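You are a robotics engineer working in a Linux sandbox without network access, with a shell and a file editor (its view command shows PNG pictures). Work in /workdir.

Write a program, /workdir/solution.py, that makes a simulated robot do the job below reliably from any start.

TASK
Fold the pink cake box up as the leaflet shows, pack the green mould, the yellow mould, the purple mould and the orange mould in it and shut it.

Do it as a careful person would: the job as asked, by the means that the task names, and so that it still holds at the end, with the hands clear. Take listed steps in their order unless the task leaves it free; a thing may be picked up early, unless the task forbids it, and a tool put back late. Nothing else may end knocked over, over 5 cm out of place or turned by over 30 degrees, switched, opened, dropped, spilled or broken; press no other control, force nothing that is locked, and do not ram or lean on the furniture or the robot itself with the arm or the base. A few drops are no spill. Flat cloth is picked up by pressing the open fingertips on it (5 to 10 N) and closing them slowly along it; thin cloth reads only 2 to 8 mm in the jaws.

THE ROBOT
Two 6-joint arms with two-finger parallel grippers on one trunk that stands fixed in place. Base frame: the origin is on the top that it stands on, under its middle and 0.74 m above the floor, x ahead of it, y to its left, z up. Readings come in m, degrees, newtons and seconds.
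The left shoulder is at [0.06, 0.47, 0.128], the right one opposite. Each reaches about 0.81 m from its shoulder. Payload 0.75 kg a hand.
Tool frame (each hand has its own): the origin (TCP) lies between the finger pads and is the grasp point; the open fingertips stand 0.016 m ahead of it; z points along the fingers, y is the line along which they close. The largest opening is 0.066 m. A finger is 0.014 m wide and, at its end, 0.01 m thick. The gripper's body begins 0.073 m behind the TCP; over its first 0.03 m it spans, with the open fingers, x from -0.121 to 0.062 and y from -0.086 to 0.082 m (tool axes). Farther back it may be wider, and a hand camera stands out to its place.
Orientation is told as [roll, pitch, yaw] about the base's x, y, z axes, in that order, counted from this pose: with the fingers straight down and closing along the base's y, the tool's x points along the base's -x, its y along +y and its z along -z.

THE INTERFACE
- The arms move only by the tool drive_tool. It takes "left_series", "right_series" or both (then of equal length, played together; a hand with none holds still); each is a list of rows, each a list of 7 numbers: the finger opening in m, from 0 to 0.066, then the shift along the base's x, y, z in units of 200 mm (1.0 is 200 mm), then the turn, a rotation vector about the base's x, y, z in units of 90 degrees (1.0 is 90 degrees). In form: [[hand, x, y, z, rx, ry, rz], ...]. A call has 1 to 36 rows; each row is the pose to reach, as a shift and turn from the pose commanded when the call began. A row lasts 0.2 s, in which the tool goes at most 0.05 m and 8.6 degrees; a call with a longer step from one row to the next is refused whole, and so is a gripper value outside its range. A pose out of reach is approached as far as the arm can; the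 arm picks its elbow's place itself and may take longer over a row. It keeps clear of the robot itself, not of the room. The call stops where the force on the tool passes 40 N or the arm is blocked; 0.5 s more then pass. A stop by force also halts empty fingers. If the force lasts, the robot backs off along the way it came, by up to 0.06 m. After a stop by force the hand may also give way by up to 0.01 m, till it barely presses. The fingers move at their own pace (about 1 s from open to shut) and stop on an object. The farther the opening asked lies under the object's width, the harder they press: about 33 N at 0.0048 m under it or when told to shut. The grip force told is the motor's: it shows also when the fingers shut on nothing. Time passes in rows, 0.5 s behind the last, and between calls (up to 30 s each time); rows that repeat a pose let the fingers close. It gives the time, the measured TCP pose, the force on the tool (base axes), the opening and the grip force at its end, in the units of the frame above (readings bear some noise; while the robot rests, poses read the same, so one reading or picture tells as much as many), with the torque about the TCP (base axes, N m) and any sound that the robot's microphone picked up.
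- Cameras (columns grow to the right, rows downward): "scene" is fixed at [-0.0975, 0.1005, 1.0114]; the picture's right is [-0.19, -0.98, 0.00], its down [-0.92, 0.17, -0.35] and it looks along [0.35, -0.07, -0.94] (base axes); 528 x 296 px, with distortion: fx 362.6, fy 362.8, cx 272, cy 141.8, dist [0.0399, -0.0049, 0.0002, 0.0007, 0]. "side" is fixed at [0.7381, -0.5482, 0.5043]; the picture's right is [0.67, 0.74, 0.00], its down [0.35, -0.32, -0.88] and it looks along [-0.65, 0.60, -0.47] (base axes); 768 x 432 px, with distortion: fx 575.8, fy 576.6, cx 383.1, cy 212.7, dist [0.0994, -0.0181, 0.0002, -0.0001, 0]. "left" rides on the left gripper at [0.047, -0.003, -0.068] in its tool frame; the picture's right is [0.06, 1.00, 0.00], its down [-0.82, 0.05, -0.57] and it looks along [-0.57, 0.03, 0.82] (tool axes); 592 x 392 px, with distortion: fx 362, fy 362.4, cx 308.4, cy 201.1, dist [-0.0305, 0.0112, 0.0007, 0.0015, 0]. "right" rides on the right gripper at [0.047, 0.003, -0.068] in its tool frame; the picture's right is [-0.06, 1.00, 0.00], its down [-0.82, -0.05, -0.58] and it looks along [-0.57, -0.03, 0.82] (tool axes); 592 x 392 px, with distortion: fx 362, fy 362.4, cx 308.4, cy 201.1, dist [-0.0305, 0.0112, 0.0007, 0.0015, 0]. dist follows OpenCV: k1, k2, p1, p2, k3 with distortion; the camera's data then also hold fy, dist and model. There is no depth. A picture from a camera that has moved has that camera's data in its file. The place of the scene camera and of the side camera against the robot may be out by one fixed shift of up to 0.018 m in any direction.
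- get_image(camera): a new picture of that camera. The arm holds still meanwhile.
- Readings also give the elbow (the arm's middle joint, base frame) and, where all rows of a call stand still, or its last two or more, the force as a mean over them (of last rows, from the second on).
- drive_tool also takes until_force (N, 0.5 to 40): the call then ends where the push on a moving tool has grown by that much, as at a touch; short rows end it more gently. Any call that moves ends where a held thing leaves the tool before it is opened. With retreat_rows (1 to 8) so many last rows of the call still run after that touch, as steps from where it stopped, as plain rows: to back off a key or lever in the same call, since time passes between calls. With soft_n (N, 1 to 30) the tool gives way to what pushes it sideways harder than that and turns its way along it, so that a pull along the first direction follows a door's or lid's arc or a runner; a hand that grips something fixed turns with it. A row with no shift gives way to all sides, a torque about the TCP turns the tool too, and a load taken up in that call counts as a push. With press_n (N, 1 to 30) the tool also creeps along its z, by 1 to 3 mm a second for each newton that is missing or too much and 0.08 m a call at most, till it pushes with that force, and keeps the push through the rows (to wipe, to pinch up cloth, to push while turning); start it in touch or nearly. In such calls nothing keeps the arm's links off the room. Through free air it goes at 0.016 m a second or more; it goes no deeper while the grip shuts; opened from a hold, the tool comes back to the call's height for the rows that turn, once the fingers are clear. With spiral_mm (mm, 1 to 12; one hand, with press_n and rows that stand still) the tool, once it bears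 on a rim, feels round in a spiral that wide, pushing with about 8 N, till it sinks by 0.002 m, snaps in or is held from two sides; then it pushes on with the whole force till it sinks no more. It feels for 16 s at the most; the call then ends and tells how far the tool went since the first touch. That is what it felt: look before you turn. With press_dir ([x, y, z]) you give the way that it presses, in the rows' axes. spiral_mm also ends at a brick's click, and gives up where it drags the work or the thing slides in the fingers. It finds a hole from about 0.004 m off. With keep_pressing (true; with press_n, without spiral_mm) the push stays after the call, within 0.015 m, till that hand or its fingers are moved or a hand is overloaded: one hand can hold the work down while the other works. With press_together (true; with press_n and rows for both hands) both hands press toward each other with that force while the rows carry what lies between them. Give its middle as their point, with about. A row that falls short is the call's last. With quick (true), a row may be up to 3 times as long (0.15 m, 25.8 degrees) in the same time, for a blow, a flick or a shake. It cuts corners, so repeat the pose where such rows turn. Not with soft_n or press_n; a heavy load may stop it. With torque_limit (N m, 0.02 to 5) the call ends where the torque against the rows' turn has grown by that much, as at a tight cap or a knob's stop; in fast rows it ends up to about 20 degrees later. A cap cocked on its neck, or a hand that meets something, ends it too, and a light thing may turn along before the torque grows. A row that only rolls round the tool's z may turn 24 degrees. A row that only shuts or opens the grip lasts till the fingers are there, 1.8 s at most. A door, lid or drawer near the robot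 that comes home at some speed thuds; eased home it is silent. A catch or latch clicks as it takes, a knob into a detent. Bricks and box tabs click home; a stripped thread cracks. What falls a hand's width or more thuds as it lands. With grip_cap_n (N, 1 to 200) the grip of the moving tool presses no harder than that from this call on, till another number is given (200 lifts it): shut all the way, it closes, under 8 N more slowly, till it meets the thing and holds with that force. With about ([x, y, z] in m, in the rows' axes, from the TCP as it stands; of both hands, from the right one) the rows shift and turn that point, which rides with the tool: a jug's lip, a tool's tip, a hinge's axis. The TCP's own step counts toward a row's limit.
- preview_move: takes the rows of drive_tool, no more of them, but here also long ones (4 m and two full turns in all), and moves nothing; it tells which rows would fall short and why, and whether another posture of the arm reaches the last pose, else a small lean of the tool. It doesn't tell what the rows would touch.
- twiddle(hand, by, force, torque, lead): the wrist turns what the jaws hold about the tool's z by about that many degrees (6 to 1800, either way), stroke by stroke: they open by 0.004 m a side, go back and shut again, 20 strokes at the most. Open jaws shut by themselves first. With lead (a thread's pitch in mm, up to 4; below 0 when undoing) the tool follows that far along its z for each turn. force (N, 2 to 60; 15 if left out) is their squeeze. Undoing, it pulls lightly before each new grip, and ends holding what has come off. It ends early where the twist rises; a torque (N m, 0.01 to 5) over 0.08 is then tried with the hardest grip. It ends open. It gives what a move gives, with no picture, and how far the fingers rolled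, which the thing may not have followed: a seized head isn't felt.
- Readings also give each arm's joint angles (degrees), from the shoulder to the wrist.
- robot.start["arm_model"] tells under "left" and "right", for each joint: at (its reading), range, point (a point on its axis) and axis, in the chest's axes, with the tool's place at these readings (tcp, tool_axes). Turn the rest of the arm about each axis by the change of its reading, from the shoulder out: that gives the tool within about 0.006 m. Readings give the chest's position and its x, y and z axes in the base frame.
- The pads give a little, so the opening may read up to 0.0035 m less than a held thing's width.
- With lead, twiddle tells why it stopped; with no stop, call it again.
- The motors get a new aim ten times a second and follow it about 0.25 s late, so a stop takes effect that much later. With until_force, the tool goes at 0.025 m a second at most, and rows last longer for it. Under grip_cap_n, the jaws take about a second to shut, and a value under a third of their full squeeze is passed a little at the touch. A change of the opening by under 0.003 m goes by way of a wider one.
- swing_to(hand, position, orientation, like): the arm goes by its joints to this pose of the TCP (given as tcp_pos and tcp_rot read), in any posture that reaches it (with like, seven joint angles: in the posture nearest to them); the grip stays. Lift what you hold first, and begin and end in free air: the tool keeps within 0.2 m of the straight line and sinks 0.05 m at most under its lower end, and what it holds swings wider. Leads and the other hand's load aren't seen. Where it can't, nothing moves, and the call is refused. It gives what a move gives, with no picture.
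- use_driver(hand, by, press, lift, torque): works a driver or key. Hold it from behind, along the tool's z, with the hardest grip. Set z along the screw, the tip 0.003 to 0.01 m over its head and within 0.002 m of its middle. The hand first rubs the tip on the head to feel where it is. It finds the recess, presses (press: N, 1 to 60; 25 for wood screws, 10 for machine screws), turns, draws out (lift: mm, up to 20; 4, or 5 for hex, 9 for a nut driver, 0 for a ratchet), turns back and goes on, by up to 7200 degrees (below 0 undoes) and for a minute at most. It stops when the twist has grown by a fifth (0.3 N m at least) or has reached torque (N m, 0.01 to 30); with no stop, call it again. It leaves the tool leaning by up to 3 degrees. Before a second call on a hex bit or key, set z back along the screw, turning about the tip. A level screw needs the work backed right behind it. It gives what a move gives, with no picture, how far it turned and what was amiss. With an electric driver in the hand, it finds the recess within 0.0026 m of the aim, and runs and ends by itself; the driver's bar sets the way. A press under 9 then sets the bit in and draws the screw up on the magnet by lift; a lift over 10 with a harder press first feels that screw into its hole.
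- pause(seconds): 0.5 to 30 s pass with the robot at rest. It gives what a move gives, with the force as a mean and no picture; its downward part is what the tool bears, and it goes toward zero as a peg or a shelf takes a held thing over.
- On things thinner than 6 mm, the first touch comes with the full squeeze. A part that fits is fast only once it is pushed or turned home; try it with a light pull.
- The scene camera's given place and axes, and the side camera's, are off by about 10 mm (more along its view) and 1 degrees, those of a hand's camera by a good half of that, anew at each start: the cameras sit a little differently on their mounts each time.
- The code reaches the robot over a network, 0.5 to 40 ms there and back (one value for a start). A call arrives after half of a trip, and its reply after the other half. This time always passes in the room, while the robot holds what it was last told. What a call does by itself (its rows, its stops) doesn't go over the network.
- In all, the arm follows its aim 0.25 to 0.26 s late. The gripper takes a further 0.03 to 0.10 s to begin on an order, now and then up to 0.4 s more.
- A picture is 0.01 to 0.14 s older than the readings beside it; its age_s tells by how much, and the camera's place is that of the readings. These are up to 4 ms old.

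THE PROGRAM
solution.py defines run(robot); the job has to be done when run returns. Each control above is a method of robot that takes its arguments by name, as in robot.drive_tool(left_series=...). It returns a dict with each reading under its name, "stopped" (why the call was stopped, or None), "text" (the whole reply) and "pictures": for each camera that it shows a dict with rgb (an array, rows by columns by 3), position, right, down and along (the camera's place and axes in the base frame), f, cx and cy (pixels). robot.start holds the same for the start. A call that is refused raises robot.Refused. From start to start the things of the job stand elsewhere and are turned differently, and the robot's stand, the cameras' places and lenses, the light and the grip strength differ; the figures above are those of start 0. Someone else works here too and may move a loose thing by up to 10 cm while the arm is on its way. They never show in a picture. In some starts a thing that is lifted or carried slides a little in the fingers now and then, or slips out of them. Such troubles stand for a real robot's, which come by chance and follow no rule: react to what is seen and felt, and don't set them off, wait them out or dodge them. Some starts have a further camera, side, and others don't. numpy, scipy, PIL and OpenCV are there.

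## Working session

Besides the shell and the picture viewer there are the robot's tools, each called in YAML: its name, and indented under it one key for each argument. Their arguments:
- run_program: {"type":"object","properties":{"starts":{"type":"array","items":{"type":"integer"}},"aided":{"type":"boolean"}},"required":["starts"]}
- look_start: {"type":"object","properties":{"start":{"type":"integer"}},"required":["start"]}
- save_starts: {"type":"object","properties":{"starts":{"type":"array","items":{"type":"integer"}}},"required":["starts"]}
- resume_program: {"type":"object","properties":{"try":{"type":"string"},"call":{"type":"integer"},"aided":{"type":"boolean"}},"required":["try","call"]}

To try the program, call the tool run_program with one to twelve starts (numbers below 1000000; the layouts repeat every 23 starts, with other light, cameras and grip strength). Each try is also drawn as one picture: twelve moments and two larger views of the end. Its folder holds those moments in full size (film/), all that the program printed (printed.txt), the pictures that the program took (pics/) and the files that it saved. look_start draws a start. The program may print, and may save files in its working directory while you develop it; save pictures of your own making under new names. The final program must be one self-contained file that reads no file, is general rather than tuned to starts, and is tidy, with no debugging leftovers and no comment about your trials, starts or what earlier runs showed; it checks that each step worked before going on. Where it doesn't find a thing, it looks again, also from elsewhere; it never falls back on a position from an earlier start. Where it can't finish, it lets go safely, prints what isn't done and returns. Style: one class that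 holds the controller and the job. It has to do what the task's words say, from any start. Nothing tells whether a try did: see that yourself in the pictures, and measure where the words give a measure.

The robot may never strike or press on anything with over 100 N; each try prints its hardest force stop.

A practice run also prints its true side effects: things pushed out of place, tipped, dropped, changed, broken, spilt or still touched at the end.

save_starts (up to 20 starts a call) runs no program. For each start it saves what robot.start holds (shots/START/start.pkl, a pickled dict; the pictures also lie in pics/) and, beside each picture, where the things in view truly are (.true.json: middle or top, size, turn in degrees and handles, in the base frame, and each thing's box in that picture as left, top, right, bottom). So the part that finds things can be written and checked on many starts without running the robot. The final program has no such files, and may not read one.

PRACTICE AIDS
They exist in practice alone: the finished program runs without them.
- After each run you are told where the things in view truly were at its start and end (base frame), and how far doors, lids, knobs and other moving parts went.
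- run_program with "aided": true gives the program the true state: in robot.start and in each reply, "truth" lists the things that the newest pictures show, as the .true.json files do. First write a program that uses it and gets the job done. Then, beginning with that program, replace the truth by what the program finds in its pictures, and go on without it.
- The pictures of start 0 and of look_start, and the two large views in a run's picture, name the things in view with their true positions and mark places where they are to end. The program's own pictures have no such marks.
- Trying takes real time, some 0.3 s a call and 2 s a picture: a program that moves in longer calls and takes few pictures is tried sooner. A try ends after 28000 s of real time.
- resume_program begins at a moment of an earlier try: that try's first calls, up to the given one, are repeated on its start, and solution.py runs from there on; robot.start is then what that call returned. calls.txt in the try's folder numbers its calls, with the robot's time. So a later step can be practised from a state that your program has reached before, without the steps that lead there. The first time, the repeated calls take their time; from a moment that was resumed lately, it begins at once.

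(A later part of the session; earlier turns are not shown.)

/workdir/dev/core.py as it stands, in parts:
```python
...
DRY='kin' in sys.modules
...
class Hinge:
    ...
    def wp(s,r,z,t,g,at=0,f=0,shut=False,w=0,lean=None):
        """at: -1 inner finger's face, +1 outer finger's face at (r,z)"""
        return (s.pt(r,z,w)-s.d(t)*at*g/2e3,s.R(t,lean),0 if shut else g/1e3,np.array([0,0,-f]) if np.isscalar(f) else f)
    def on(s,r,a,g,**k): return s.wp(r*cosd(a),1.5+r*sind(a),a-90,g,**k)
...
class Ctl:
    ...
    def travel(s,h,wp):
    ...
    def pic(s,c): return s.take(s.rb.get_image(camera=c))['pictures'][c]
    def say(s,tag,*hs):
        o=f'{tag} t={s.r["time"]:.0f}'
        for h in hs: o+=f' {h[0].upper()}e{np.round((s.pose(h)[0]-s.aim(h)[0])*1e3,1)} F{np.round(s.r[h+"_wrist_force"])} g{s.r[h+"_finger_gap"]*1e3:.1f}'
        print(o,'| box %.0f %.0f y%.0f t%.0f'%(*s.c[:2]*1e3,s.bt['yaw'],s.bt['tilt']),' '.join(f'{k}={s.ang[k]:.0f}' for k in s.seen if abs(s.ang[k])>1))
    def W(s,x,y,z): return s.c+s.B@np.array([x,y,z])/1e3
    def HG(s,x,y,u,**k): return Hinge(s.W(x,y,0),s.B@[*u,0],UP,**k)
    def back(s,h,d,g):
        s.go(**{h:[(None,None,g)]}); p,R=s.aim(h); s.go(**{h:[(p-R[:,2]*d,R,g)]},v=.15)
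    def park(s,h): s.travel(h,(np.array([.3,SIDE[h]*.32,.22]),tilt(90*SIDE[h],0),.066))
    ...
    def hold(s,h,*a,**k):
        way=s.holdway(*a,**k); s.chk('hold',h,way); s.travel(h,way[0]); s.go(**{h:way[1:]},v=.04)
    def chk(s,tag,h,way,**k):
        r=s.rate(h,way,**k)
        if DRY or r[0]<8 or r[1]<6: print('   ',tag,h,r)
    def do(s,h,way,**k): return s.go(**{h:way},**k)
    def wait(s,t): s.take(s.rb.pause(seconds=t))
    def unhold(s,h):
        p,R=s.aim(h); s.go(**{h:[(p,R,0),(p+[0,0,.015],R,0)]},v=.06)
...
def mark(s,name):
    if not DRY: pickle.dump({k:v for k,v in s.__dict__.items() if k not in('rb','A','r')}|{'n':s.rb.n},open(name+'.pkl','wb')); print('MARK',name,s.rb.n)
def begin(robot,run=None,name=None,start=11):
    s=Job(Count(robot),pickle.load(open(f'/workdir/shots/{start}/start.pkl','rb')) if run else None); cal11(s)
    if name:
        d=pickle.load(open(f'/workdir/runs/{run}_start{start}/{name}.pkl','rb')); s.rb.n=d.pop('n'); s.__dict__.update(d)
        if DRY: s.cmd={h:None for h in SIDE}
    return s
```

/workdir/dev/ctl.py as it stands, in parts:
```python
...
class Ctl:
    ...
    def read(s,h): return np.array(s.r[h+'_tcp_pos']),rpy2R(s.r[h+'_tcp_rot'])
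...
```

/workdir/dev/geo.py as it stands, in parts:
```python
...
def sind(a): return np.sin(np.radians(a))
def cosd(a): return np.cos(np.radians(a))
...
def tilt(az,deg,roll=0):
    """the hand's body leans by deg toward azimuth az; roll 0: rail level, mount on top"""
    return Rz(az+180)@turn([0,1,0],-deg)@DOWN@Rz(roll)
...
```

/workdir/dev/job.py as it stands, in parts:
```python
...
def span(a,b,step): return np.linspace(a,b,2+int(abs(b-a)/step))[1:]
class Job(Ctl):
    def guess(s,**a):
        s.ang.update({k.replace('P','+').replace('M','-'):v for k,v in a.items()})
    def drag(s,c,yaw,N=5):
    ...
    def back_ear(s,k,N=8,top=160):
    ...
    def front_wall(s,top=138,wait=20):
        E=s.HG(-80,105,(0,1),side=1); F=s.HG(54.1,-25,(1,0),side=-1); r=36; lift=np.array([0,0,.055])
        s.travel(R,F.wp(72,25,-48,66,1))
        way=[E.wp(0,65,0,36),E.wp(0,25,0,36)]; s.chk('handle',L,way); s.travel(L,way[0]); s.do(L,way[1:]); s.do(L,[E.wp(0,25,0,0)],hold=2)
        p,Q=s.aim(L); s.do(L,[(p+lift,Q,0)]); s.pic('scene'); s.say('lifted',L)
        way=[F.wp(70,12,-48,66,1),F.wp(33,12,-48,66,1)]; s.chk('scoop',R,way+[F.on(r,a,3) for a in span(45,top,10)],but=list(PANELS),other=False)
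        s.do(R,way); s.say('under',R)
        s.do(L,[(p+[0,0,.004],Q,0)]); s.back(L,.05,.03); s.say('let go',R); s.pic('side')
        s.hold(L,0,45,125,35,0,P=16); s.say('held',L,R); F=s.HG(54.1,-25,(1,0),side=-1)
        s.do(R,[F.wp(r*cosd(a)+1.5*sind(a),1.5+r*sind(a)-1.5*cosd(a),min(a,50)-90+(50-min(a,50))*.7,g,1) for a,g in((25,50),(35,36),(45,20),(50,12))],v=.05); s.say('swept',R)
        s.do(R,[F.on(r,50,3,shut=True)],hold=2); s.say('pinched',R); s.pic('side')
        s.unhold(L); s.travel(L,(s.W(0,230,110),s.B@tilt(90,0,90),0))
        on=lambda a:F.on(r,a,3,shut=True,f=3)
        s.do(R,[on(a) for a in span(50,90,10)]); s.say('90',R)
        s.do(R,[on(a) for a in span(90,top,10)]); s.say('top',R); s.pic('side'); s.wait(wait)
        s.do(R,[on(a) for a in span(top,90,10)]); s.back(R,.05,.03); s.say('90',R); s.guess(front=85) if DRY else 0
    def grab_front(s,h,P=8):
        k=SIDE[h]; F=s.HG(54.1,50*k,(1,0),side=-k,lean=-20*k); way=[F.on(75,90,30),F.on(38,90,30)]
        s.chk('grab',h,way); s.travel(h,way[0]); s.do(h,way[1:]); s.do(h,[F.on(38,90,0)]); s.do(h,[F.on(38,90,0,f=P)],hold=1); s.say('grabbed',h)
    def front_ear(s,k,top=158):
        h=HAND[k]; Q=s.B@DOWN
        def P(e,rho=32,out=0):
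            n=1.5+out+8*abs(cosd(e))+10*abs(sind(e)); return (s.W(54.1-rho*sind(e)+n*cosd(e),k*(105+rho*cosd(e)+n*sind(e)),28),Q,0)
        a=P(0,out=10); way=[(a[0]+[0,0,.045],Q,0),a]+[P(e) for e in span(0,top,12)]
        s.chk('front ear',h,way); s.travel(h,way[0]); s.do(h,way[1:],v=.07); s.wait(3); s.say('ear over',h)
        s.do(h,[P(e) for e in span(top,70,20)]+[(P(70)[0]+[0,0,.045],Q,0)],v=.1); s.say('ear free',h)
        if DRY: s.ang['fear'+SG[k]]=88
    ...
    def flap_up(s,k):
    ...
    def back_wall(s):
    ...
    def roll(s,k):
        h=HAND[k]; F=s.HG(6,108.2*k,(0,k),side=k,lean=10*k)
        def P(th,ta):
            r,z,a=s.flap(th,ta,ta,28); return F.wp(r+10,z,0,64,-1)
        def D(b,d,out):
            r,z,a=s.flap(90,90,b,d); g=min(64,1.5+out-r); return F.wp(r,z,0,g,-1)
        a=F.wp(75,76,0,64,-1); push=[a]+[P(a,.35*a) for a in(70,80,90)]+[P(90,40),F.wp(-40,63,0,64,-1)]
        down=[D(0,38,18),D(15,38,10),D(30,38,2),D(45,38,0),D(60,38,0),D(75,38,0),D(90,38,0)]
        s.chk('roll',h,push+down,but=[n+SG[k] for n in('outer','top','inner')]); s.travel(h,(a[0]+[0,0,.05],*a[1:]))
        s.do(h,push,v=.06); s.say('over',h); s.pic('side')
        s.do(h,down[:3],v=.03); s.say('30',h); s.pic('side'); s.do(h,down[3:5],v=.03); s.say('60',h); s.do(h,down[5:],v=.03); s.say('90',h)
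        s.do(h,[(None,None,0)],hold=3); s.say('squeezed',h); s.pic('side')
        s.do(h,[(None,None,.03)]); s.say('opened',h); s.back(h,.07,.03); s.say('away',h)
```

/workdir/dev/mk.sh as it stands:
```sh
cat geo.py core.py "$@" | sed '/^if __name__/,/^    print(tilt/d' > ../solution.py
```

resume_program:
  try: "027_start11"
  call: 81
  aided: true

```text
start 11: the program ran to its end; ended at 212 s after 29 calls; force stops 0; side effects: cake box left back ear is still touched; cake box right inner is still touched; picture: runs/028_start11/film.png
truly, at the start (base frame, m): pink cake box middle [0.222, -0.118, 0.002], turned 89.0 degrees; mould middle [0.07, 0.339, 0.02], turned -129.0 degrees; pink cake box inside top [0.218, -0.118, 0.003], turned 89.0 degrees; mould middle [0.017, 0.274, 0.02], turned -122.0 degrees; mould middle [0.135, 0.286, 0.02], turned -115.0 degrees; mould middle [0.083, 0.221, 0.02], turned -108.0 degrees; pink cake box left inner wall middle [0.218, -0.317, 0.002], turned to 0.0 degrees (shut 90.0, open 0.0); pink cake box left front ear middle [0.3, -0.248, 0.002], turned to -0.0 degrees (shut 90.0, open 0.0); pink cake box left wall top middle [0.218, -0.286, 0.002], turned to 0.0 degrees (shut 90.0, open 0.0); pink cake box left outer wall middle [0.219, -0.255, 0.002], turned to -0.0 degrees (shut 90.0, open 0.0); small white board middle [0.076, 0.28, 0.005], turned -129.0 degrees; pink cake box right inner wall middle [0.226, 0.08, 0.002], turned to 0.0 degrees (shut 90.0, open 0.0); pink cake box left back ear middle [0.139, -0.245, 0.002], turned to 0.0 degrees (shut 90.0, open 0.0); pink cake box right wall top middle [0.225, 0.05, 0.002], turned to 0.0 degrees (shut 90.0, open 0.0); pink cake box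 front wall middle [0.304, -0.12, 0.002], turned to -0.0 degrees (shut 90.0, open 0.0); pink cake box right front ear middle [0.305, 0.009, 0.002], turned to -0.0 degrees (shut 90.0, open 0.0)
truly, at the end (base frame, m): pink cake box middle [0.242, -0.074, 0.002], turned 89.0 degrees; pink cake box inside top [0.238, -0.074, 0.004], turned 89.0 degrees; mould middle [0.017, 0.274, 0.02], turned -122.0 degrees; mould middle [0.135, 0.286, 0.02], turned -115.0 degrees; mould middle [0.083, 0.221, 0.02], turned -108.0 degrees; pink cake box left back ear middle [0.211, -0.179, 0.027], turned to 88.8 degrees (shut 90.0, open 0.0); pink cake box right inner wall middle [0.244, 0.048, 0.09], turned to 0.4 degrees (shut 90.0, open 0.0); pink cake box right wall top middle [0.244, 0.052, 0.059], turned to 26.2 degrees (shut 90.0, open 0.0); pink cake box left outer wall middle [0.239, -0.21, 0.002], turned to 0.6 degrees (shut 90.0, open 0.0); pink cake box right front ear middle [0.279, 0.032, 0.033], turned to 85.0 degrees (shut 90.0, open 0.0); pink cake box left wall top middle [0.239, -0.241, 0.002], turned to 0.5 degrees (shut 90.0, open 0.0); pink cake box right outer wall middle [0.244, 0.044, 0.029], turned to 71.2 degrees (shut 90.0, open 0.0); pink cake box left front ear middle [0.299, -0.203, 0.027], turned to -1.0 degrees (shut 90.0, open 0.0); pink cake box right lid wing middle [0.18, 0.044, 0.11], turned to -1.5 degrees (shut 90.0, open 0.0); pink cake box right back ear middle [0.214, 0.032, 0.028], turned to 89.7 degrees (shut 90.0, open 0.0); pink cake box left lid wing middle [0.176, -0.19, 0.109], turned to 0.2 degrees (shut 90.0, open 0.0)
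truly, parts that move: pink cake box left inner wall turns from 90 (shut) to 0 (open) degrees: 0 at the start, 0 to 0.4 on the way, 0.4 at the end; pink cake box left front ear turns from 90 (shut) to 0 (open) degrees: -0 at the start, -1 to -0 on the way, -1 at the end; pink cake box left wall top turns from 90 (shut) to 0 (open) degrees: 0 at the start, 0 to 0.6 on the way, 0.5 at the end; pink cake box left outer wall turns from 90 (shut) to 0 (open) degrees: -0 at the start, -0 to 0.6 on the way, 0.6 at the end; pink cake box right inner wall turns from 90 (shut) to 0 (open) degrees: 0 at the start, -5.3 to 11.2 on the way, 0.4 at the end; pink cake box left back ear turns from 90 (shut) to 0 (open) degrees: 0 at the start, 0 to 90.8 on the way, 88.8 at the end; pink cake box right wall top turns from 90 (shut) to 0 (open) degrees: 0 at the start, 0 to 67.1 on the way, 26.2 at the end; pink cake box front wall turns from 90 (shut) to 0 (open) degrees: -0 at the start, -0 to 90.2 on the way, 82 at the end
    swing right (28, 3, 'table')
    hold left (24, 1, 'fear+')
ear t=175 Re[ 0.2  0.1 -2.8] F[-1.  3.  0.] g1.9 | box 242 -147 y87 t0 front=83 fear+=85 bear+=87 outer+=45 top+=31 inner+=1 bear-=91
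swing t=177 Re[-1.9  0.9 -1.8] F[ -2.   1. -11.] g2.0 | box 242 -147 y87 t0 front=83 back=18 fear+=85 bear+=87 outer+=45 top+=31 bear-=90
swing t=178 Re[-4.   0.9 -1.7] F[-5. -4. -2.] g1.9 | box 244 -147 y88 t0 front=83 back=30 fear+=85 bear+=87 outer+=45 top+=31 bear-=91
swing t=179 Re[-3.7  1.   1.6] F[-9. -8. 10.] g1.9 | box 244 -146 y89 t0 front=83 back=48 fear+=85 bear+=87 outer+=45 top+=31 bear-=90
swing t=181 Re[-2.3  1.2  5.2] F[-8. -5. 17.] g1.9 | box 244 -146 y89 t0 front=83 back=67 fear+=85 bear+=87 outer+=45 top+=31 bear-=89
90 t=182 Re[4.  0.8 2.4] F[-2. -2. 23.] g2.0 | box 244 -146 y89 t0 front=83 back=92 fear+=85 bear+=88 outer+=45 bear-=88
shifted t=194 Re[ 5.1 -4.5  1.5] F[ -6. -12.  22.] g2.2 | box 239 -75 y90 t0 front=82 back=93 fear+=85 bear+=88 outer+=42 top+=31 bear-=88
held t=196 Re[ 5.  -3.8  1.2] F[-2. -8. 21.] g2.1 | box 240 -74 y90 t0 front=82 back=93 fear+=85 bear+=88 outer+=42 top+=31 bear-=88
MARK back 97
    roll left (35, 0, 'fear+')
over t=203 Le[0.5 0.9 0.3] F[-5. 13. -1.] g63.8 | box 241 -74 y89 t0 fear+=82 bear+=88 outer+=60 top+=38 inner+=2 wing+=-2 bear-=88
30 t=204 Le[ 1.6 -0.   0.8] F[-1.  3.  2.] g43.2 | box 241 -74 y89 t0 fear+=88 bear+=89 outer+=86 top+=31 inner+=1 wing+=-2 bear-=88
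60 t=206 Le[1.6 0.3 7.5] F[ 4. -7.  0.] g25.8 | box 241 -74 y89 t0 fear+=89 bear+=90 outer+=88 top+=23 wing+=-2 bear-=88
90 t=207 Le[ 2.7 -2.  15.6] F[ 4. -6. 11.] g10.0 | box 241 -74 y89 t0 fear+=89 bear+=90 outer+=89 top+=10 inner+=-4 wing+=-2 bear-=89
squeezed t=208 Le[ 3.  -0.9 16. ] F[ 4. -6. 12.] g5.2 | box 241 -74 y89 t0 fear+=90 bear+=90 outer+=90 top+=5 inner+=-5 wing+=-2 bear-=89
opened t=210 Le[ 3.  -1.2 14.3] F[-3.  4.  6.] g30.5 | box 241 -74 y89 t0 fear+=86 bear+=90 outer+=77 top+=25 wing+=-2 bear-=89
away t=212 Le[-0.8  0.4 -2.6] F[-0.  1. -6.] g30.3 | box 242 -74 y89 t0 fear+=85 bear+=90 outer+=71 top+=26 wing+=-2 bear-=89
end t=212 | box 242 -74 y89 t0 fear+=85 bear+=90 outer+=71 top+=26 wing+=-2 bear-=89
```

```bash
cd /workdir/dev; sed -i 's/a=F.wp(75,76,0,64,-1); push=/a=F.wp(92,72,0,64,-1); push=/; s/s.do(h,push,v=.06); s.say(.over.,h)/s.do(h,push[:3],v=.06); s.say("mid",h); s.do(h,push[3:],v=.06); s.say("over",h)/' job.py
cat > e11.py <<'E'
def run(robot):
    s=begin(robot,'028','back')
    s.roll(1); s.pic('scene'); s.say('end'); mark(s,'roll')
E
sh mk.sh job.py e11.py; python3 dry.py | grep -v ' t='
```

```text
    roll left (35, 0, 'fear+')
18.1 11
```

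resume_program:
  try: "028_start11"
  call: 97
  aided: true

```text
start 11: the program ran to its end; ended at 213 s after 14 calls; force stops 0; side effects: cake box left back ear is still touched; picture: runs/029_start11/film.png
truly, at the start (base frame, m): pink cake box middle [0.222, -0.118, 0.002], turned 89.0 degrees; mould middle [0.07, 0.339, 0.02], turned -129.0 degrees; pink cake box inside top [0.218, -0.118, 0.003], turned 89.0 degrees; mould middle [0.017, 0.274, 0.02], turned -122.0 degrees; mould middle [0.135, 0.286, 0.02], turned -115.0 degrees; mould middle [0.083, 0.221, 0.02], turned -108.0 degrees; pink cake box left inner wall middle [0.218, -0.317, 0.002], turned to 0.0 degrees (shut 90.0, open 0.0); pink cake box left front ear middle [0.3, -0.248, 0.002], turned to -0.0 degrees (shut 90.0, open 0.0); pink cake box left wall top middle [0.218, -0.286, 0.002], turned to 0.0 degrees (shut 90.0, open 0.0); pink cake box left outer wall middle [0.219, -0.255, 0.002], turned to -0.0 degrees (shut 90.0, open 0.0); small white board middle [0.076, 0.28, 0.005], turned -129.0 degrees; pink cake box right inner wall middle [0.226, 0.08, 0.002], turned to 0.0 degrees (shut 90.0, open 0.0); pink cake box left back ear middle [0.139, -0.245, 0.002], turned to 0.0 degrees (shut 90.0, open 0.0); pink cake box right wall top middle [0.225, 0.05, 0.002], turned to 0.0 degrees (shut 90.0, open 0.0); pink cake box front wall middle [0.304, -0.12, 0.002], turned to -0.0 degrees (shut 90.0, open 0.0); pink cake box right front ear middle [0.305, 0.009, 0.002], turned to -0.0 degrees (shut 90.0, open 0.0)
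truly, at the end (base frame, m): pink cake box middle [0.241, -0.072, 0.002], turned 89.0 degrees; pink cake box inside top [0.237, -0.072, 0.004], turned 89.0 degrees; mould middle [0.017, 0.274, 0.02], turned -122.0 degrees; mould middle [0.135, 0.286, 0.02], turned -115.0 degrees; mould middle [0.083, 0.221, 0.02], turned -108.0 degrees; pink cake box left back ear middle [0.21, -0.177, 0.027], turned to 89.1 degrees (shut 90.0, open 0.0); pink cake box right wall top middle [0.243, 0.036, 0.061], turned to 46.5 degrees (shut 90.0, open 0.0); pink cake box left outer wall middle [0.239, -0.209, 0.002], turned to 0.6 degrees (shut 90.0, open 0.0); pink cake box right inner wall middle [0.242, 0.013, 0.045], turned to 87.8 degrees (shut 90.0, open 0.0); pink cake box left wall top middle [0.239, -0.24, 0.002], turned to 0.5 degrees (shut 90.0, open 0.0); pink cake box right front ear middle [0.278, 0.032, 0.033], turned to 88.7 degrees (shut 90.0, open 0.0); pink cake box right outer wall middle [0.243, 0.037, 0.031], turned to 86.7 degrees (shut 90.0, open 0.0); pink cake box left front ear middle [0.298, -0.202, 0.028], turned to -1.0 degrees (shut 90.0, open 0.0); pink cake box right lid wing middle [0.179, 0.045, 0.111], turned to -1.4 degrees (shut 90.0, open 0.0); pink cake box left lid wing middle [0.176, -0.189, 0.109], turned to 0.2 degrees (shut 90.0, open 0.0); pink cake box left inner wall middle [0.238, -0.271, 0.002], turned to 0.4 degrees (shut 90.0, open 0.0)
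truly, parts that move: pink cake box left inner wall turns from 90 (shut) to 0 (open) degrees: 0 at the start, 0 to 0.4 on the way, 0.4 at the end; pink cake box left front ear turns from 90 (shut) to 0 (open) degrees: -0 at the start, -1 to -0 on the way, -1 at the end; pink cake box left wall top turns from 90 (shut) to 0 (open) degrees: 0 at the start, 0 to 0.6 on the way, 0.5 at the end; pink cake box left outer wall turns from 90 (shut) to 0 (open) degrees: -0 at the start, -0 to 0.6 on the way, 0.6 at the end; pink cake box right inner wall turns from 90 (shut) to 0 (open) degrees: 0 at the start, -1.1 to 120.8 on the way, 87.8 at the end; pink cake box left back ear turns from 90 (shut) to 0 (open) degrees: 0 at the start, 0 to 90.8 on the way, 89.1 at the end; pink cake box right wall top turns from 90 (shut) to 0 (open) degrees: 0 at the start, 0 to 59.4 on the way, 46.5 at the end; pink cake box front wall turns from 90 (shut) to 0 (open) degrees: -0 at the start, -0 to 82.7 on the way, 79.9 at the end
    roll left (35, 0, 'fear+')
mid t=202 Le[0.1 0.8 0.9] F[-6. 11. -1.] g63.5 | box 239 -73 y90 t0 fear+=86 outer+=79 top+=48 inner+=4 wing+=-2 bear-=87
over t=204 Le[3.8 4.9 3.5] F[-6. 14.  2.] g63.1 | box 241 -73 y89 t0 fear+=92 bear+=90 outer+=90 top+=59 inner+=27 wing+=-1 bear-=88
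30 t=206 Le[ 3.6 -3.1  7.3] F[ 1. -1.  7.] g44.1 | box 241 -73 y89 t0 fear+=94 bear+=92 outer+=91 top+=57 inner+=57 wing+=-1 bear-=89
60 t=208 Le[ 3.2 -1.4  5.6] F[  7. -12.   2.] g28.4 | box 241 -73 y89 t0 fear+=94 outer+=91 top+=59 inner+=90 wing+=-1 bear-=89
90 t=209 Le[ 3.4 -2.8 10.1] F[ 4. -6.  4.] g11.1 | box 241 -73 y89 t0 fear+=91 outer+=90 top+=59 inner+=115 wing+=-1 bear-=89
squeezed t=210 Le[ 3.3 -1.8  9.8] F[  6. -10.   6.] g8.8 | box 241 -73 y89 t0 fear+=90 outer+=90 top+=57 inner+=121 wing+=-1 bear-=89
opened t=211 Le[ 3.2 -2.3  9.6] F[ 2. -2.  2.] g30.1 | box 241 -73 y89 t0 fear+=89 outer+=89 top+=49 inner+=110 wing+=-1 bear-=89
away t=213 Le[-0.4 -0.8  0.8] F[-1.  0. -7.] g29.9 | box 241 -72 y89 t0 fear+=89 outer+=87 top+=46 inner+=88 wing+=-1 bear-=89
end t=213 | box 241 -72 y89 t0 fear+=89 outer+=87 top+=46 inner+=88 wing+=-1 bear-=89
MARK roll 111
```

```bash
cd /workdir/dev; python3 - <<'E'
s=open('job.py').read()
a=s.index("        s.hold(L,0,45,125"); b=s.index("    def grab_front")
s=s[:a]+'''        s.hold(L,38,45,110,30,0,P=16); s.say('held',L,R); F=s.HG(54.1,-25,(1,0),side=-1)
        def lower(a,g): b=max(a,42); return F.wp(56.5*cosd(a)+1.5*sind(a)-20*cosd(b),1.5+56.5*sind(a)-1.5*cosd(a)-20*sind(b),b-90,g,1)
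        s.do(R,[lower(*w) for w in((32,50),(40,36),(46,22),(52,12))],v=.05); s.say('swept',R)
        s.do(R,[F.on(r,52,3,shut=True)],hold=2); s.say('pinched',R)
        s.unhold(L); s.travel(L,(s.W(0,230,110),s.B@tilt(90,0,90),0)); mark(s,'pinched')
    def overbend(s,top=156,wait=15):
        F=s.HG(54.1,-25,(1,0),side=-1); r=36
        def press(a,t,g): return F.wp(40*cosd(a)+1.5*sind(a),1.5+40*sind(a)-1.5*cosd(a),t,g,1)
        s.do(R,[F.on(r,a,3,shut=True,f=2) for a in span(52,132,10)]); s.say('132',R); s.gap[R]=.003
        way=[press(136,42,8),press(140,25,20),press(145,8,30),press(top,8,30)]; s.chk('press',R,way,but=['front'])
        s.do(R,way,v=.05); s.say('top',R); s.wait(wait); s.say('top',R)
        s.do(R,[press(a,8,g) for a,g in((140,32),(120,36),(100,36),(80,36))]); s.back(R,.05,.036); s.say('90',R); s.guess(front=90) if DRY else 0
'''+s[b:]
open('job.py','w').write(s)
E
cat > e11.py <<'E'
def run(robot):
    s=begin(robot)
    s.park(R); s.pic('scene')
    s.drag(HOME,0); s.say('home')
    s.back_ear(-1); s.back_ear(1); mark(s,'ears')
    s.front_wall(); s.overbend(); s.pic("scene"); mark(s,'front'); s.grab_front(R); s.front_ear(1); mark(s,'fear')
    s.flap_up(1); s.back(R,.05,.03); mark(s,'flap')
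    s.back_wall(); s.pic('scene'); mark(s,'back'); s.roll(1); s.pic('scene'); s.say('end'); mark(s,'roll')
E
sed -i "s/; s.pic('side')//g" job.py
sh mk.sh job.py e11.py; python3 dry.py | grep -v ' t='
```

```text
    drag left (38, 25, 'outer+')
    drag right (15, 25, 'inner-')
    hold left (14, 20, 'back')
    ear right (28, 31, 'foot')
    hold right (50, 17, 'bear-')
    ear left (22, 17, 'hand')
    handle left (26, 15, 'bear+')
    scoop right (14, 20, 'table')
    hold left (29, 1, 'hand')
    press right (39, 32, 'bear+')
    grab right (38, 14, 'front')
    front ear left (2, 1, 'fear+')
    flap left (22, 13, 'table')
    swing right (28, 3, 'table')
    hold left (22, 0, 'fear+')
    roll left (36, 2, 'fear+')
195.59999999999994 93
```

run_program:
  starts: [11]
  aided: true

```text
start 11: the program ran to its end; ended at 207 s after 98 calls; force stops 0; side effects: cake box left back ear is still touched; picture: runs/030_start11/film.png
truly, at the start (base frame, m): pink cake box middle [0.222, -0.118, 0.002], turned 89.0 degrees; mould middle [0.07, 0.339, 0.02], turned -129.0 degrees; pink cake box inside top [0.218, -0.118, 0.003], turned 89.0 degrees; mould middle [0.017, 0.274, 0.02], turned -122.0 degrees; mould middle [0.135, 0.286, 0.02], turned -115.0 degrees; mould middle [0.083, 0.221, 0.02], turned -108.0 degrees; pink cake box left inner wall middle [0.218, -0.317, 0.002], turned to 0.0 degrees (shut 90.0, open 0.0); pink cake box left front ear middle [0.3, -0.248, 0.002], turned to -0.0 degrees (shut 90.0, open 0.0); pink cake box left wall top middle [0.218, -0.286, 0.002], turned to 0.0 degrees (shut 90.0, open 0.0); pink cake box left outer wall middle [0.219, -0.255, 0.002], turned to -0.0 degrees (shut 90.0, open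 0.0); small white board middle [0.076, 0.28, 0.005], turned -129.0 degrees; pink cake box right inner wall middle [0.226, 0.08, 0.002], turned to 0.0 degrees (shut 90.0, open 0.0); pink cake box left back ear middle [0.139, -0.245, 0.002], turned to 0.0 degrees (shut 90.0, open 0.0); pink cake box right wall top middle [0.225, 0.05, 0.002], turned to 0.0 degrees (shut 90.0, open 0.0); pink cake box front wall middle [0.304, -0.12, 0.002], turned to -0.0 degrees (shut 90.0, open 0.0); pink cake box right front ear middle [0.305, 0.009, 0.002], turned to -0.0 degrees (shut 90.0, open 0.0)
truly, at the end (base frame, m): pink cake box middle [0.243, -0.072, 0.002], turned 92.0 degrees; mould middle [0.07, 0.339, 0.02], turned -129.0 degrees; pink cake box inside top [0.239, -0.072, 0.003], turned 92.0 degrees; mould middle [0.017, 0.274, 0.02], turned -122.0 degrees; mould middle [0.135, 0.286, 0.02], turned -115.0 degrees; mould middle [0.083, 0.221, 0.02], turned -108.0 degrees; pink cake box left back ear middle [0.217, -0.179, 0.027], turned to 88.3 degrees (shut 90.0, open 0.0); pink cake box left outer wall middle [0.248, -0.209, 0.002], turned to 0.2 degrees (shut 90.0, open 0.0); pink cake box left wall top middle [0.249, -0.24, 0.002], turned to 0.4 degrees (shut 90.0, open 0.0); pink cake box right lid wing middle [0.176, 0.043, 0.11], turned to -1.5 degrees (shut 90.0, open 0.0); pink cake box left lid wing middle [0.184, -0.192, 0.109], turned to 0.1 degrees (shut 90.0, open 0.0); pink cake box left inner wall middle [0.25, -0.271, 0.002], turned to -0.0 degrees (shut 90.0, open 0.0); pink cake box right back ear middle [0.186, 0.054, 0.029], turned to 0.2 degrees (shut 90.0, open 0.0); pink cake box left front ear middle [0.328, -0.198, 0.002], turned to 0.3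 degrees (shut 90.0, open 0.0); pink cake box right outer wall middle [0.239, 0.064, 0.002], turned to 0.0 degrees (shut 90.0, open 0.0); pink cake box back wall middle [0.19, -0.074, 0.03], turned to 92.6 degrees (shut 90.0, open 0.0)
truly, parts that move: pink cake box left inner wall turns from 90 (shut) to 0 (open) degrees: 0 at the start, 0 to 0 on the way, -0 at the end; pink cake box left front ear turns from 90 (shut) to 0 (open) degrees: -0 at the start, -0 to 0.3 on the way, 0.3 at the end; pink cake box left wall top turns from 90 (shut) to 0 (open) degrees: 0 at the start, 0 to 0.4 on the way, 0.4 at the end; pink cake box left outer wall turns from 90 (shut) to 0 (open) degrees: -0 at the start, -0 to 0.2 on the way, 0.2 at the end; pink cake box right inner wall turns from 90 (shut) to 0 (open) degrees: 0 at the start, 0 to 0 on the way, -0 at the end; pink cake box left back ear turns from 90 (shut) to 0 (open) degrees: 0 at the start, 0 to 160.2 on the way, 88.3 at the end; pink cake box right wall top turns from 90 (shut) to 0 (open) degrees: 0 at the start, 0 to 0.4 on the way, 0.4 at the end; pink cake box front wall turns from 90 (shut) to 0 (open) degrees: -0 at the start, -0 to 0.2 on the way, 0.2 at the end

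top t=98 Re[ 0.7 -1.   0.1] F[ 2. -0.  4.] g30.4 | box 252 -148 y90 t0 bear-=89
top t=114 Re[-1.5 -1.5 -2.5] F[-1. -1.  1.] g30.4 | box 252 -148 y90 t0 bear-=89
90 t=117 Re[-1.2  0.1  0.4] F[ 1. -1. -5.] g35.3 | box 252 -148 y90 t0 bear-=89
MARK front 54
grabbed t=125 Re[-4.4 -5.8 -8.5] F[-0.  1.  2.] g0.1 | box 252 -148 y90 t0 bear-=89
ear over t=137 Le[1.7 0.2 1.1] F[-7. 17. -2.] g0.0 | box 252 -148 y90 t0 bear-=89
ear free t=139 Le[1.6 1.5 0.2] F[-0.  0. -6.] g0.0 | box 252 -148 y90 t0 bear-=89
MARK fear 62
lifted t=143 Re[ 0.3 -2.4  0.6] F[ 0. -0. -6.] g0.1 | box 252 -148 y90 t0 bear-=89
under t=146 Le[ 0.2  0.2 -1.5] F[-5.  7.  3.] g0.0 Re[ -5.8  -8.5 -12.4] F[ 0. -1.  2.] g0.1 | box 252 -148 y90 t0 bear-=89
pushed t=151 Le[ 0.  -0.1  0.2] F[-6. 16. -1.] g0.0 Re[ -6.2  -9.3 -13.3] F[ 1. -0.  3.] g0.1 | box 252 -148 y90 t0 bear-=89
free t=154 Le[-0.3  0.4  1.4] F[-0. -1. -5.] g0.0 | box 252 -148 y90 t0 bear-=89
MARK flap 71
    swing right (29, 3, 'table')
ear t=169 Re[-1.   0.7 -1.4] F[ 2.  2. -0.] g1.9 | box 252 -148 y90 t0 bear-=89
swing t=170 Re[-1.6  1.  -0.5] F[ -2.   3. -10.] g1.8 | box 252 -148 y90 t0 back=19 bear-=89
swing t=172 Re[-1.1  1.3  0.5] F[-6. -4.  2.] g1.8 | box 252 -148 y90 t0 back=38 bear-=90
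swing t=173 Re[-1.1  1.6  1.9] F[-6. -5.  4.] g1.8 | box 252 -148 y90 t0 back=56 bear-=90
swing t=175 Re[-0.3  1.6  2.6] F[-7. -1.  6.] g1.9 | box 252 -148 y90 t0 back=76 bear-=89
90 t=176 Re[-0.4  2.   3.9] F[-8. -4. 25.] g1.9 | box 252 -148 y90 t0 back=93 bear-=90
shifted t=188 Re[ 4.9 -4.8  1.3] F[ -5. -10.  24.] g1.8 | box 241 -74 y93 t0 back=93 bear-=87
held t=190 Re[ 4.9 -4.1  1.4] F[ -4. -11.  22.] g1.8 | box 241 -74 y93 t0 back=93 bear-=87
MARK back 87
    roll left (36, 4, 'wing+')
mid t=196 Le[-1.2 -0.1  0.8] F[-6. 10. -2.] g64.2 | box 242 -73 y92 t0 wing+=-2 bear-=88
over t=198 Le[-0.6  0.9  0.3] F[-6. 12. -2.] g64.2 | box 242 -73 y92 t0 wing+=-2 bear-=88
30 t=199 Le[ 0.1 -1.4  0.9] F[-1.  2.  3.] g44.2 | box 242 -73 y92 t0 wing+=-2 bear-=88
60 t=201 Le[ 0.3 -0.2  0.2] F[  7. -14.  -2.] g28.6 | box 243 -73 y92 t0 wing+=-2 bear-=88
90 t=202 Le[1.1 0.2 0.6] F[  7. -13.  -2.] g9.9 | box 243 -73 y92 t0 bear-=88
squeezed t=203 Le[1.1 0.4 0.7] F[ 4. -9. -3.] g0.1 | box 243 -73 y92 t0 bear-=88
opened t=205 Le[1.9 1.8 0.6] F[ 5. -8. -3.] g30.3 | box 243 -72 y92 t0 bear-=88
away t=207 Le[ 0.6  1.2 -0.2] F[-1.  1. -6.] g30.3 | box 243 -72 y92 t0 back=93 wing+=-2 bear-=88
end t=207 | box 243 -72 y92 t0 back=93 wing+=-2 bear-=88
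MARK roll 98
```

```bash
cd /workdir; head -60 runs/030_start11/printed.txt | cut -c1-220; wc dev/*.py
```

```text
down t=10 Le[-2.5 -0.3 -0.3] F[-1.  1.  9.] g0.2 Re[-0.2  0.  -0.2] F[-1. -4. 16.] g0.1 | box 222 -118 y89 t0 
dragged t=12 Le[-1.4 -0.1  0.4] F[-6. 11.  6.] g0.2 Re[-1.7  3.6  0.7] F[-8.  2.  9.] g0.1 | box 251 -148 y89 t0 
home t=14 | box 252 -149 y89 t0 
ear in t=27 Re[ 1.7  2.  -0. ] F[ -5. -19.  12.] g0.1 | box 252 -148 y90 t0 
ear up t=29 Re[ 1.7  1.9 -0.4] F[-1. -9. -2.] g0.1 | box 252 -147 y90 t0 bear-=33
again t=31 Re[ 0.3  1.  -0.2] F[-2. -4.  0.] g0.1 | box 252 -147 y90 t0 bear-=11
ear over t=38 Re[ 1.5  0.5 -0.1] F[-2. -6.  1.] g0.1 | box 252 -147 y90 t0 bear-=160
ear free t=41 | box 252 -147 y90 t0 bear-=89
ear in t=51 Le[ -0.8 -12.8   4.3] F[-3. 11.  1.] g0.2 | box 252 -147 y90 t0 bear-=89
ear up t=53 Le[-2.3 -9.2  0.8] F[-4. 12. -0.] g0.2 | box 252 -147 y90 t0 bear-=89
again t=54 Le[-0.   2.3  0.2] F[-2. 10.  1.] g0.2 | box 252 -147 y90 t0 bear-=89
ear over t=61 Le[ 0.4 -2.4  0.7] F[1. 0. 1.] g0.2 | box 252 -147 y90 t0 bear-=89
ear free t=65 | box 252 -148 y90 t0 bear-=89
MARK ears 31
lifted t=75 Le[ 0.4  0.3 -1.3] F[-0. -0. -5.] g0.1 | box 252 -148 y90 t0 
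under t=77 Re[ 0.9 -0.1 -0.3] F[11.  7. -3.] g65.6 | box 252 -148 y90 t0 
let go t=80 Re[0.3 0.  0.2] F[10.  7. -4.] g65.6 | box 252 -148 y90 t0 
    hold left (30, 1, 'hand')
held t=84 Le[1.5 2.2 0.3] F[ 1. -4. 15.] g0.0 Re[ 0.1 -0.1  0.6] F[ 5.  3. -3.] g65.6 | box 252 -147 y90 t0 
swept t=86 Re[0.6 0.3 0.2] F[10.  6. -3.] g11.6 | box 252 -147 y90 t0 
pinched t=87 Re[ 2.1  1.2 -0.7] F[-10.  -6.   1.] g0.0 | box 252 -147 y90 t0 
MARK pinched 47
132 t=96 Re[-1.7 -1.7 -3.3] F[2. 1. 3.] g0.0 | box 252 -148 y90 t0 bear-=89
top t=98 Re[ 0.7 -1.   0.1] F[ 2. -0.  4.] g30.4 | box 252 -148 y90 t0 bear-=89
top t=114 Re[-1.5 -1.5 -2.5] F[-1. -1.  1.] g30.4 | box 252 -148 y90 t0 bear-=89
90 t=117 Re[-1.2  0.1  0.4] F[ 1. -1. -5.] g35.3 | box 252 -148 y90 t0 bear-=89
MARK front 54
grabbed t=125 Re[-4.4 -5.8 -8.5] F[-0.  1.  2.] g0.1 | box 252 -148 y90 t0 bear-=89
ear over t=137 Le[1.7 0.2 1.1] F[-7. 17. -2.] g0.0 | box 252 -148 y90 t0 bear-=89
ear free t=139 Le[1.6 1.5 0.2] F[-0.  0. -6.] g0.0 | box 252 -148 y90 t0 bear-=89
MARK fear 62
lifted t=143 Re[ 0.3 -2.4  0.6] F[ 0. -0. -6.] g0.1 | box 252 -148 y90 t0 bear-=89
under t=146 Le[ 0.2  0.2 -1.5] F[-5.  7.  3.] g0.0 Re[ -5.8  -8.5 -12.4] F[ 0. -1.  2.] g0.1 | box 252 -148 y90 t0 bear-=89
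pushed t=151 Le[ 0.  -0.1  0.2] F[-6. 16. -1.] g0.0 Re[ -6.2  -9.3 -13.3] F[ 1. -0.  3.] g0.1 | box 252 -148 y90 t0 bear-=89
free t=154 Le[-0.3  0.4  1.4] F[-0. -1. -5.] g0.0 | box 252 -148 y90 t0 bear-=89
MARK flap 71
    swing right (29, 3, 'table')
ear t=169 Re[-1.   0.7 -1.4] F[ 2.  2. -0.] g1.9 | box 252 -148 y90 t0 bear-=89
swing t=170 Re[-1.6  1.  -0.5] F[ -2.   3. -10.] g1.8 | box 252 -148 y90 t0 back=19 bear-=89
swing t=172 Re[-1.1  1.3  0.5] F[-6. -4.  2.] g1.8 | box 252 -148 y90 t0 back=38 bear-=90
swing t=173 Re[-1.1  1.6  1.9] F[-6. -5.  4.] g1.8 | box 252 -148 y90 t0 back=56 bear-=90
swing t=175 Re[-0.3  1.6  2.6] F[-7. -1.  6.] g1.9 | box 252 -148 y90 t0 back=76 bear-=89
90 t=176 Re[-0.4  2.   3.9] F[-8. -4. 25.] g1.9 | box 252 -148 y90 t0 back=93 bear-=90
shifted t=188 Re[ 4.9 -4.8  1.3] F[ -5. -10.  24.] g1.8 | box 241 -74 y93 t0 back=93 bear-=87
held t=190 Re[ 4.9 -4.1  1.4] F[ -4. -11.  22.] g1.8 | box 241 -74 y93 t0 back=93 bear-=87
MARK back 87
    roll left (36, 4, 'wing+')
mid t=196 Le[-1.2 -0.1  0.8] F[-6. 10. -2.] g64.2 | box 242 -73 y92 t0 wing+=-2 bear-=88
over t=198 Le[-0.6  0.9  0.3] F[-6. 12. -2.] g64.2 | box 242 -73 y92 t0 wing+=-2 bear-=88
30 t=199 Le[ 0.1 -1.4  0.9] F[-1.  2.  3.] g44.2 | box 242 -73 y92 t0 wing+=-2 bear-=88
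60 t=201 Le[ 0.3 -0.2  0.2] F[  7. -14.  -2.] g28.6 | box 243 -73 y92 t0 wing+=-2 bear-=88
90 t=202 Le[1.1 0.2 0.6] F[  7. -13.  -2.] g9.9 | box 243 -73 y92 t0 bear-=88
squeezed t=203 Le[1.1 0.4 0.7] F[ 4. -9. -3.] g0.1 | box 243 -73 y92 t0 bear-=88
opened t=205 Le[1.9 1.8 0.6] F[ 5. -8. -3.] g30.3 | box 243 -72 y92 t0 bear-=88
away t=207 Le[ 0.6  1.2 -0.2] F[-1.  1. -6.] g30.3 | box 243 -72 y92 t0 back=93 wing+=-2 bear-=88
end t=207 | box 243 -72 y92 t0 back=93 wing+=-2 bear-=88
MARK roll 98
  150   658  9955 dev/core.py
  118   437  6334 dev/ctl.py
   32   160  2235 dev/dry.py
    8    27   423 dev/e11.py
   60   158  4123 dev/edge.py
   28    76  1559 dev/exp1.py
   19    64  1278 dev/exp10.py
   32    84  1634 dev/exp2.py
   24    62  1441 dev/exp3.py
   12    26   769 dev/exp4.py
   28    63  1612 dev/exp5.py
   44   114  2406 dev/exp6.py
   17    43   937 dev/exp7.py
   25    72  1701 dev/exp8.py
   22    63  1248 dev/exp9.py
   36   145  2486 dev/fitk.py
   97   288  6266 dev/geo.py
   99   383  7634 dev/job.py
   46   132  2203 dev/kin.py
   73   235  4209 dev/lib.py
   47   126  3159 dev/mosaic.py
   10    35   593 dev/showmos.py
   11    40   548 dev/srch.py
    6    18   424 dev/t1.py
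   24    92  1663 dev/vis.py
 1068  3601 66840 total
```

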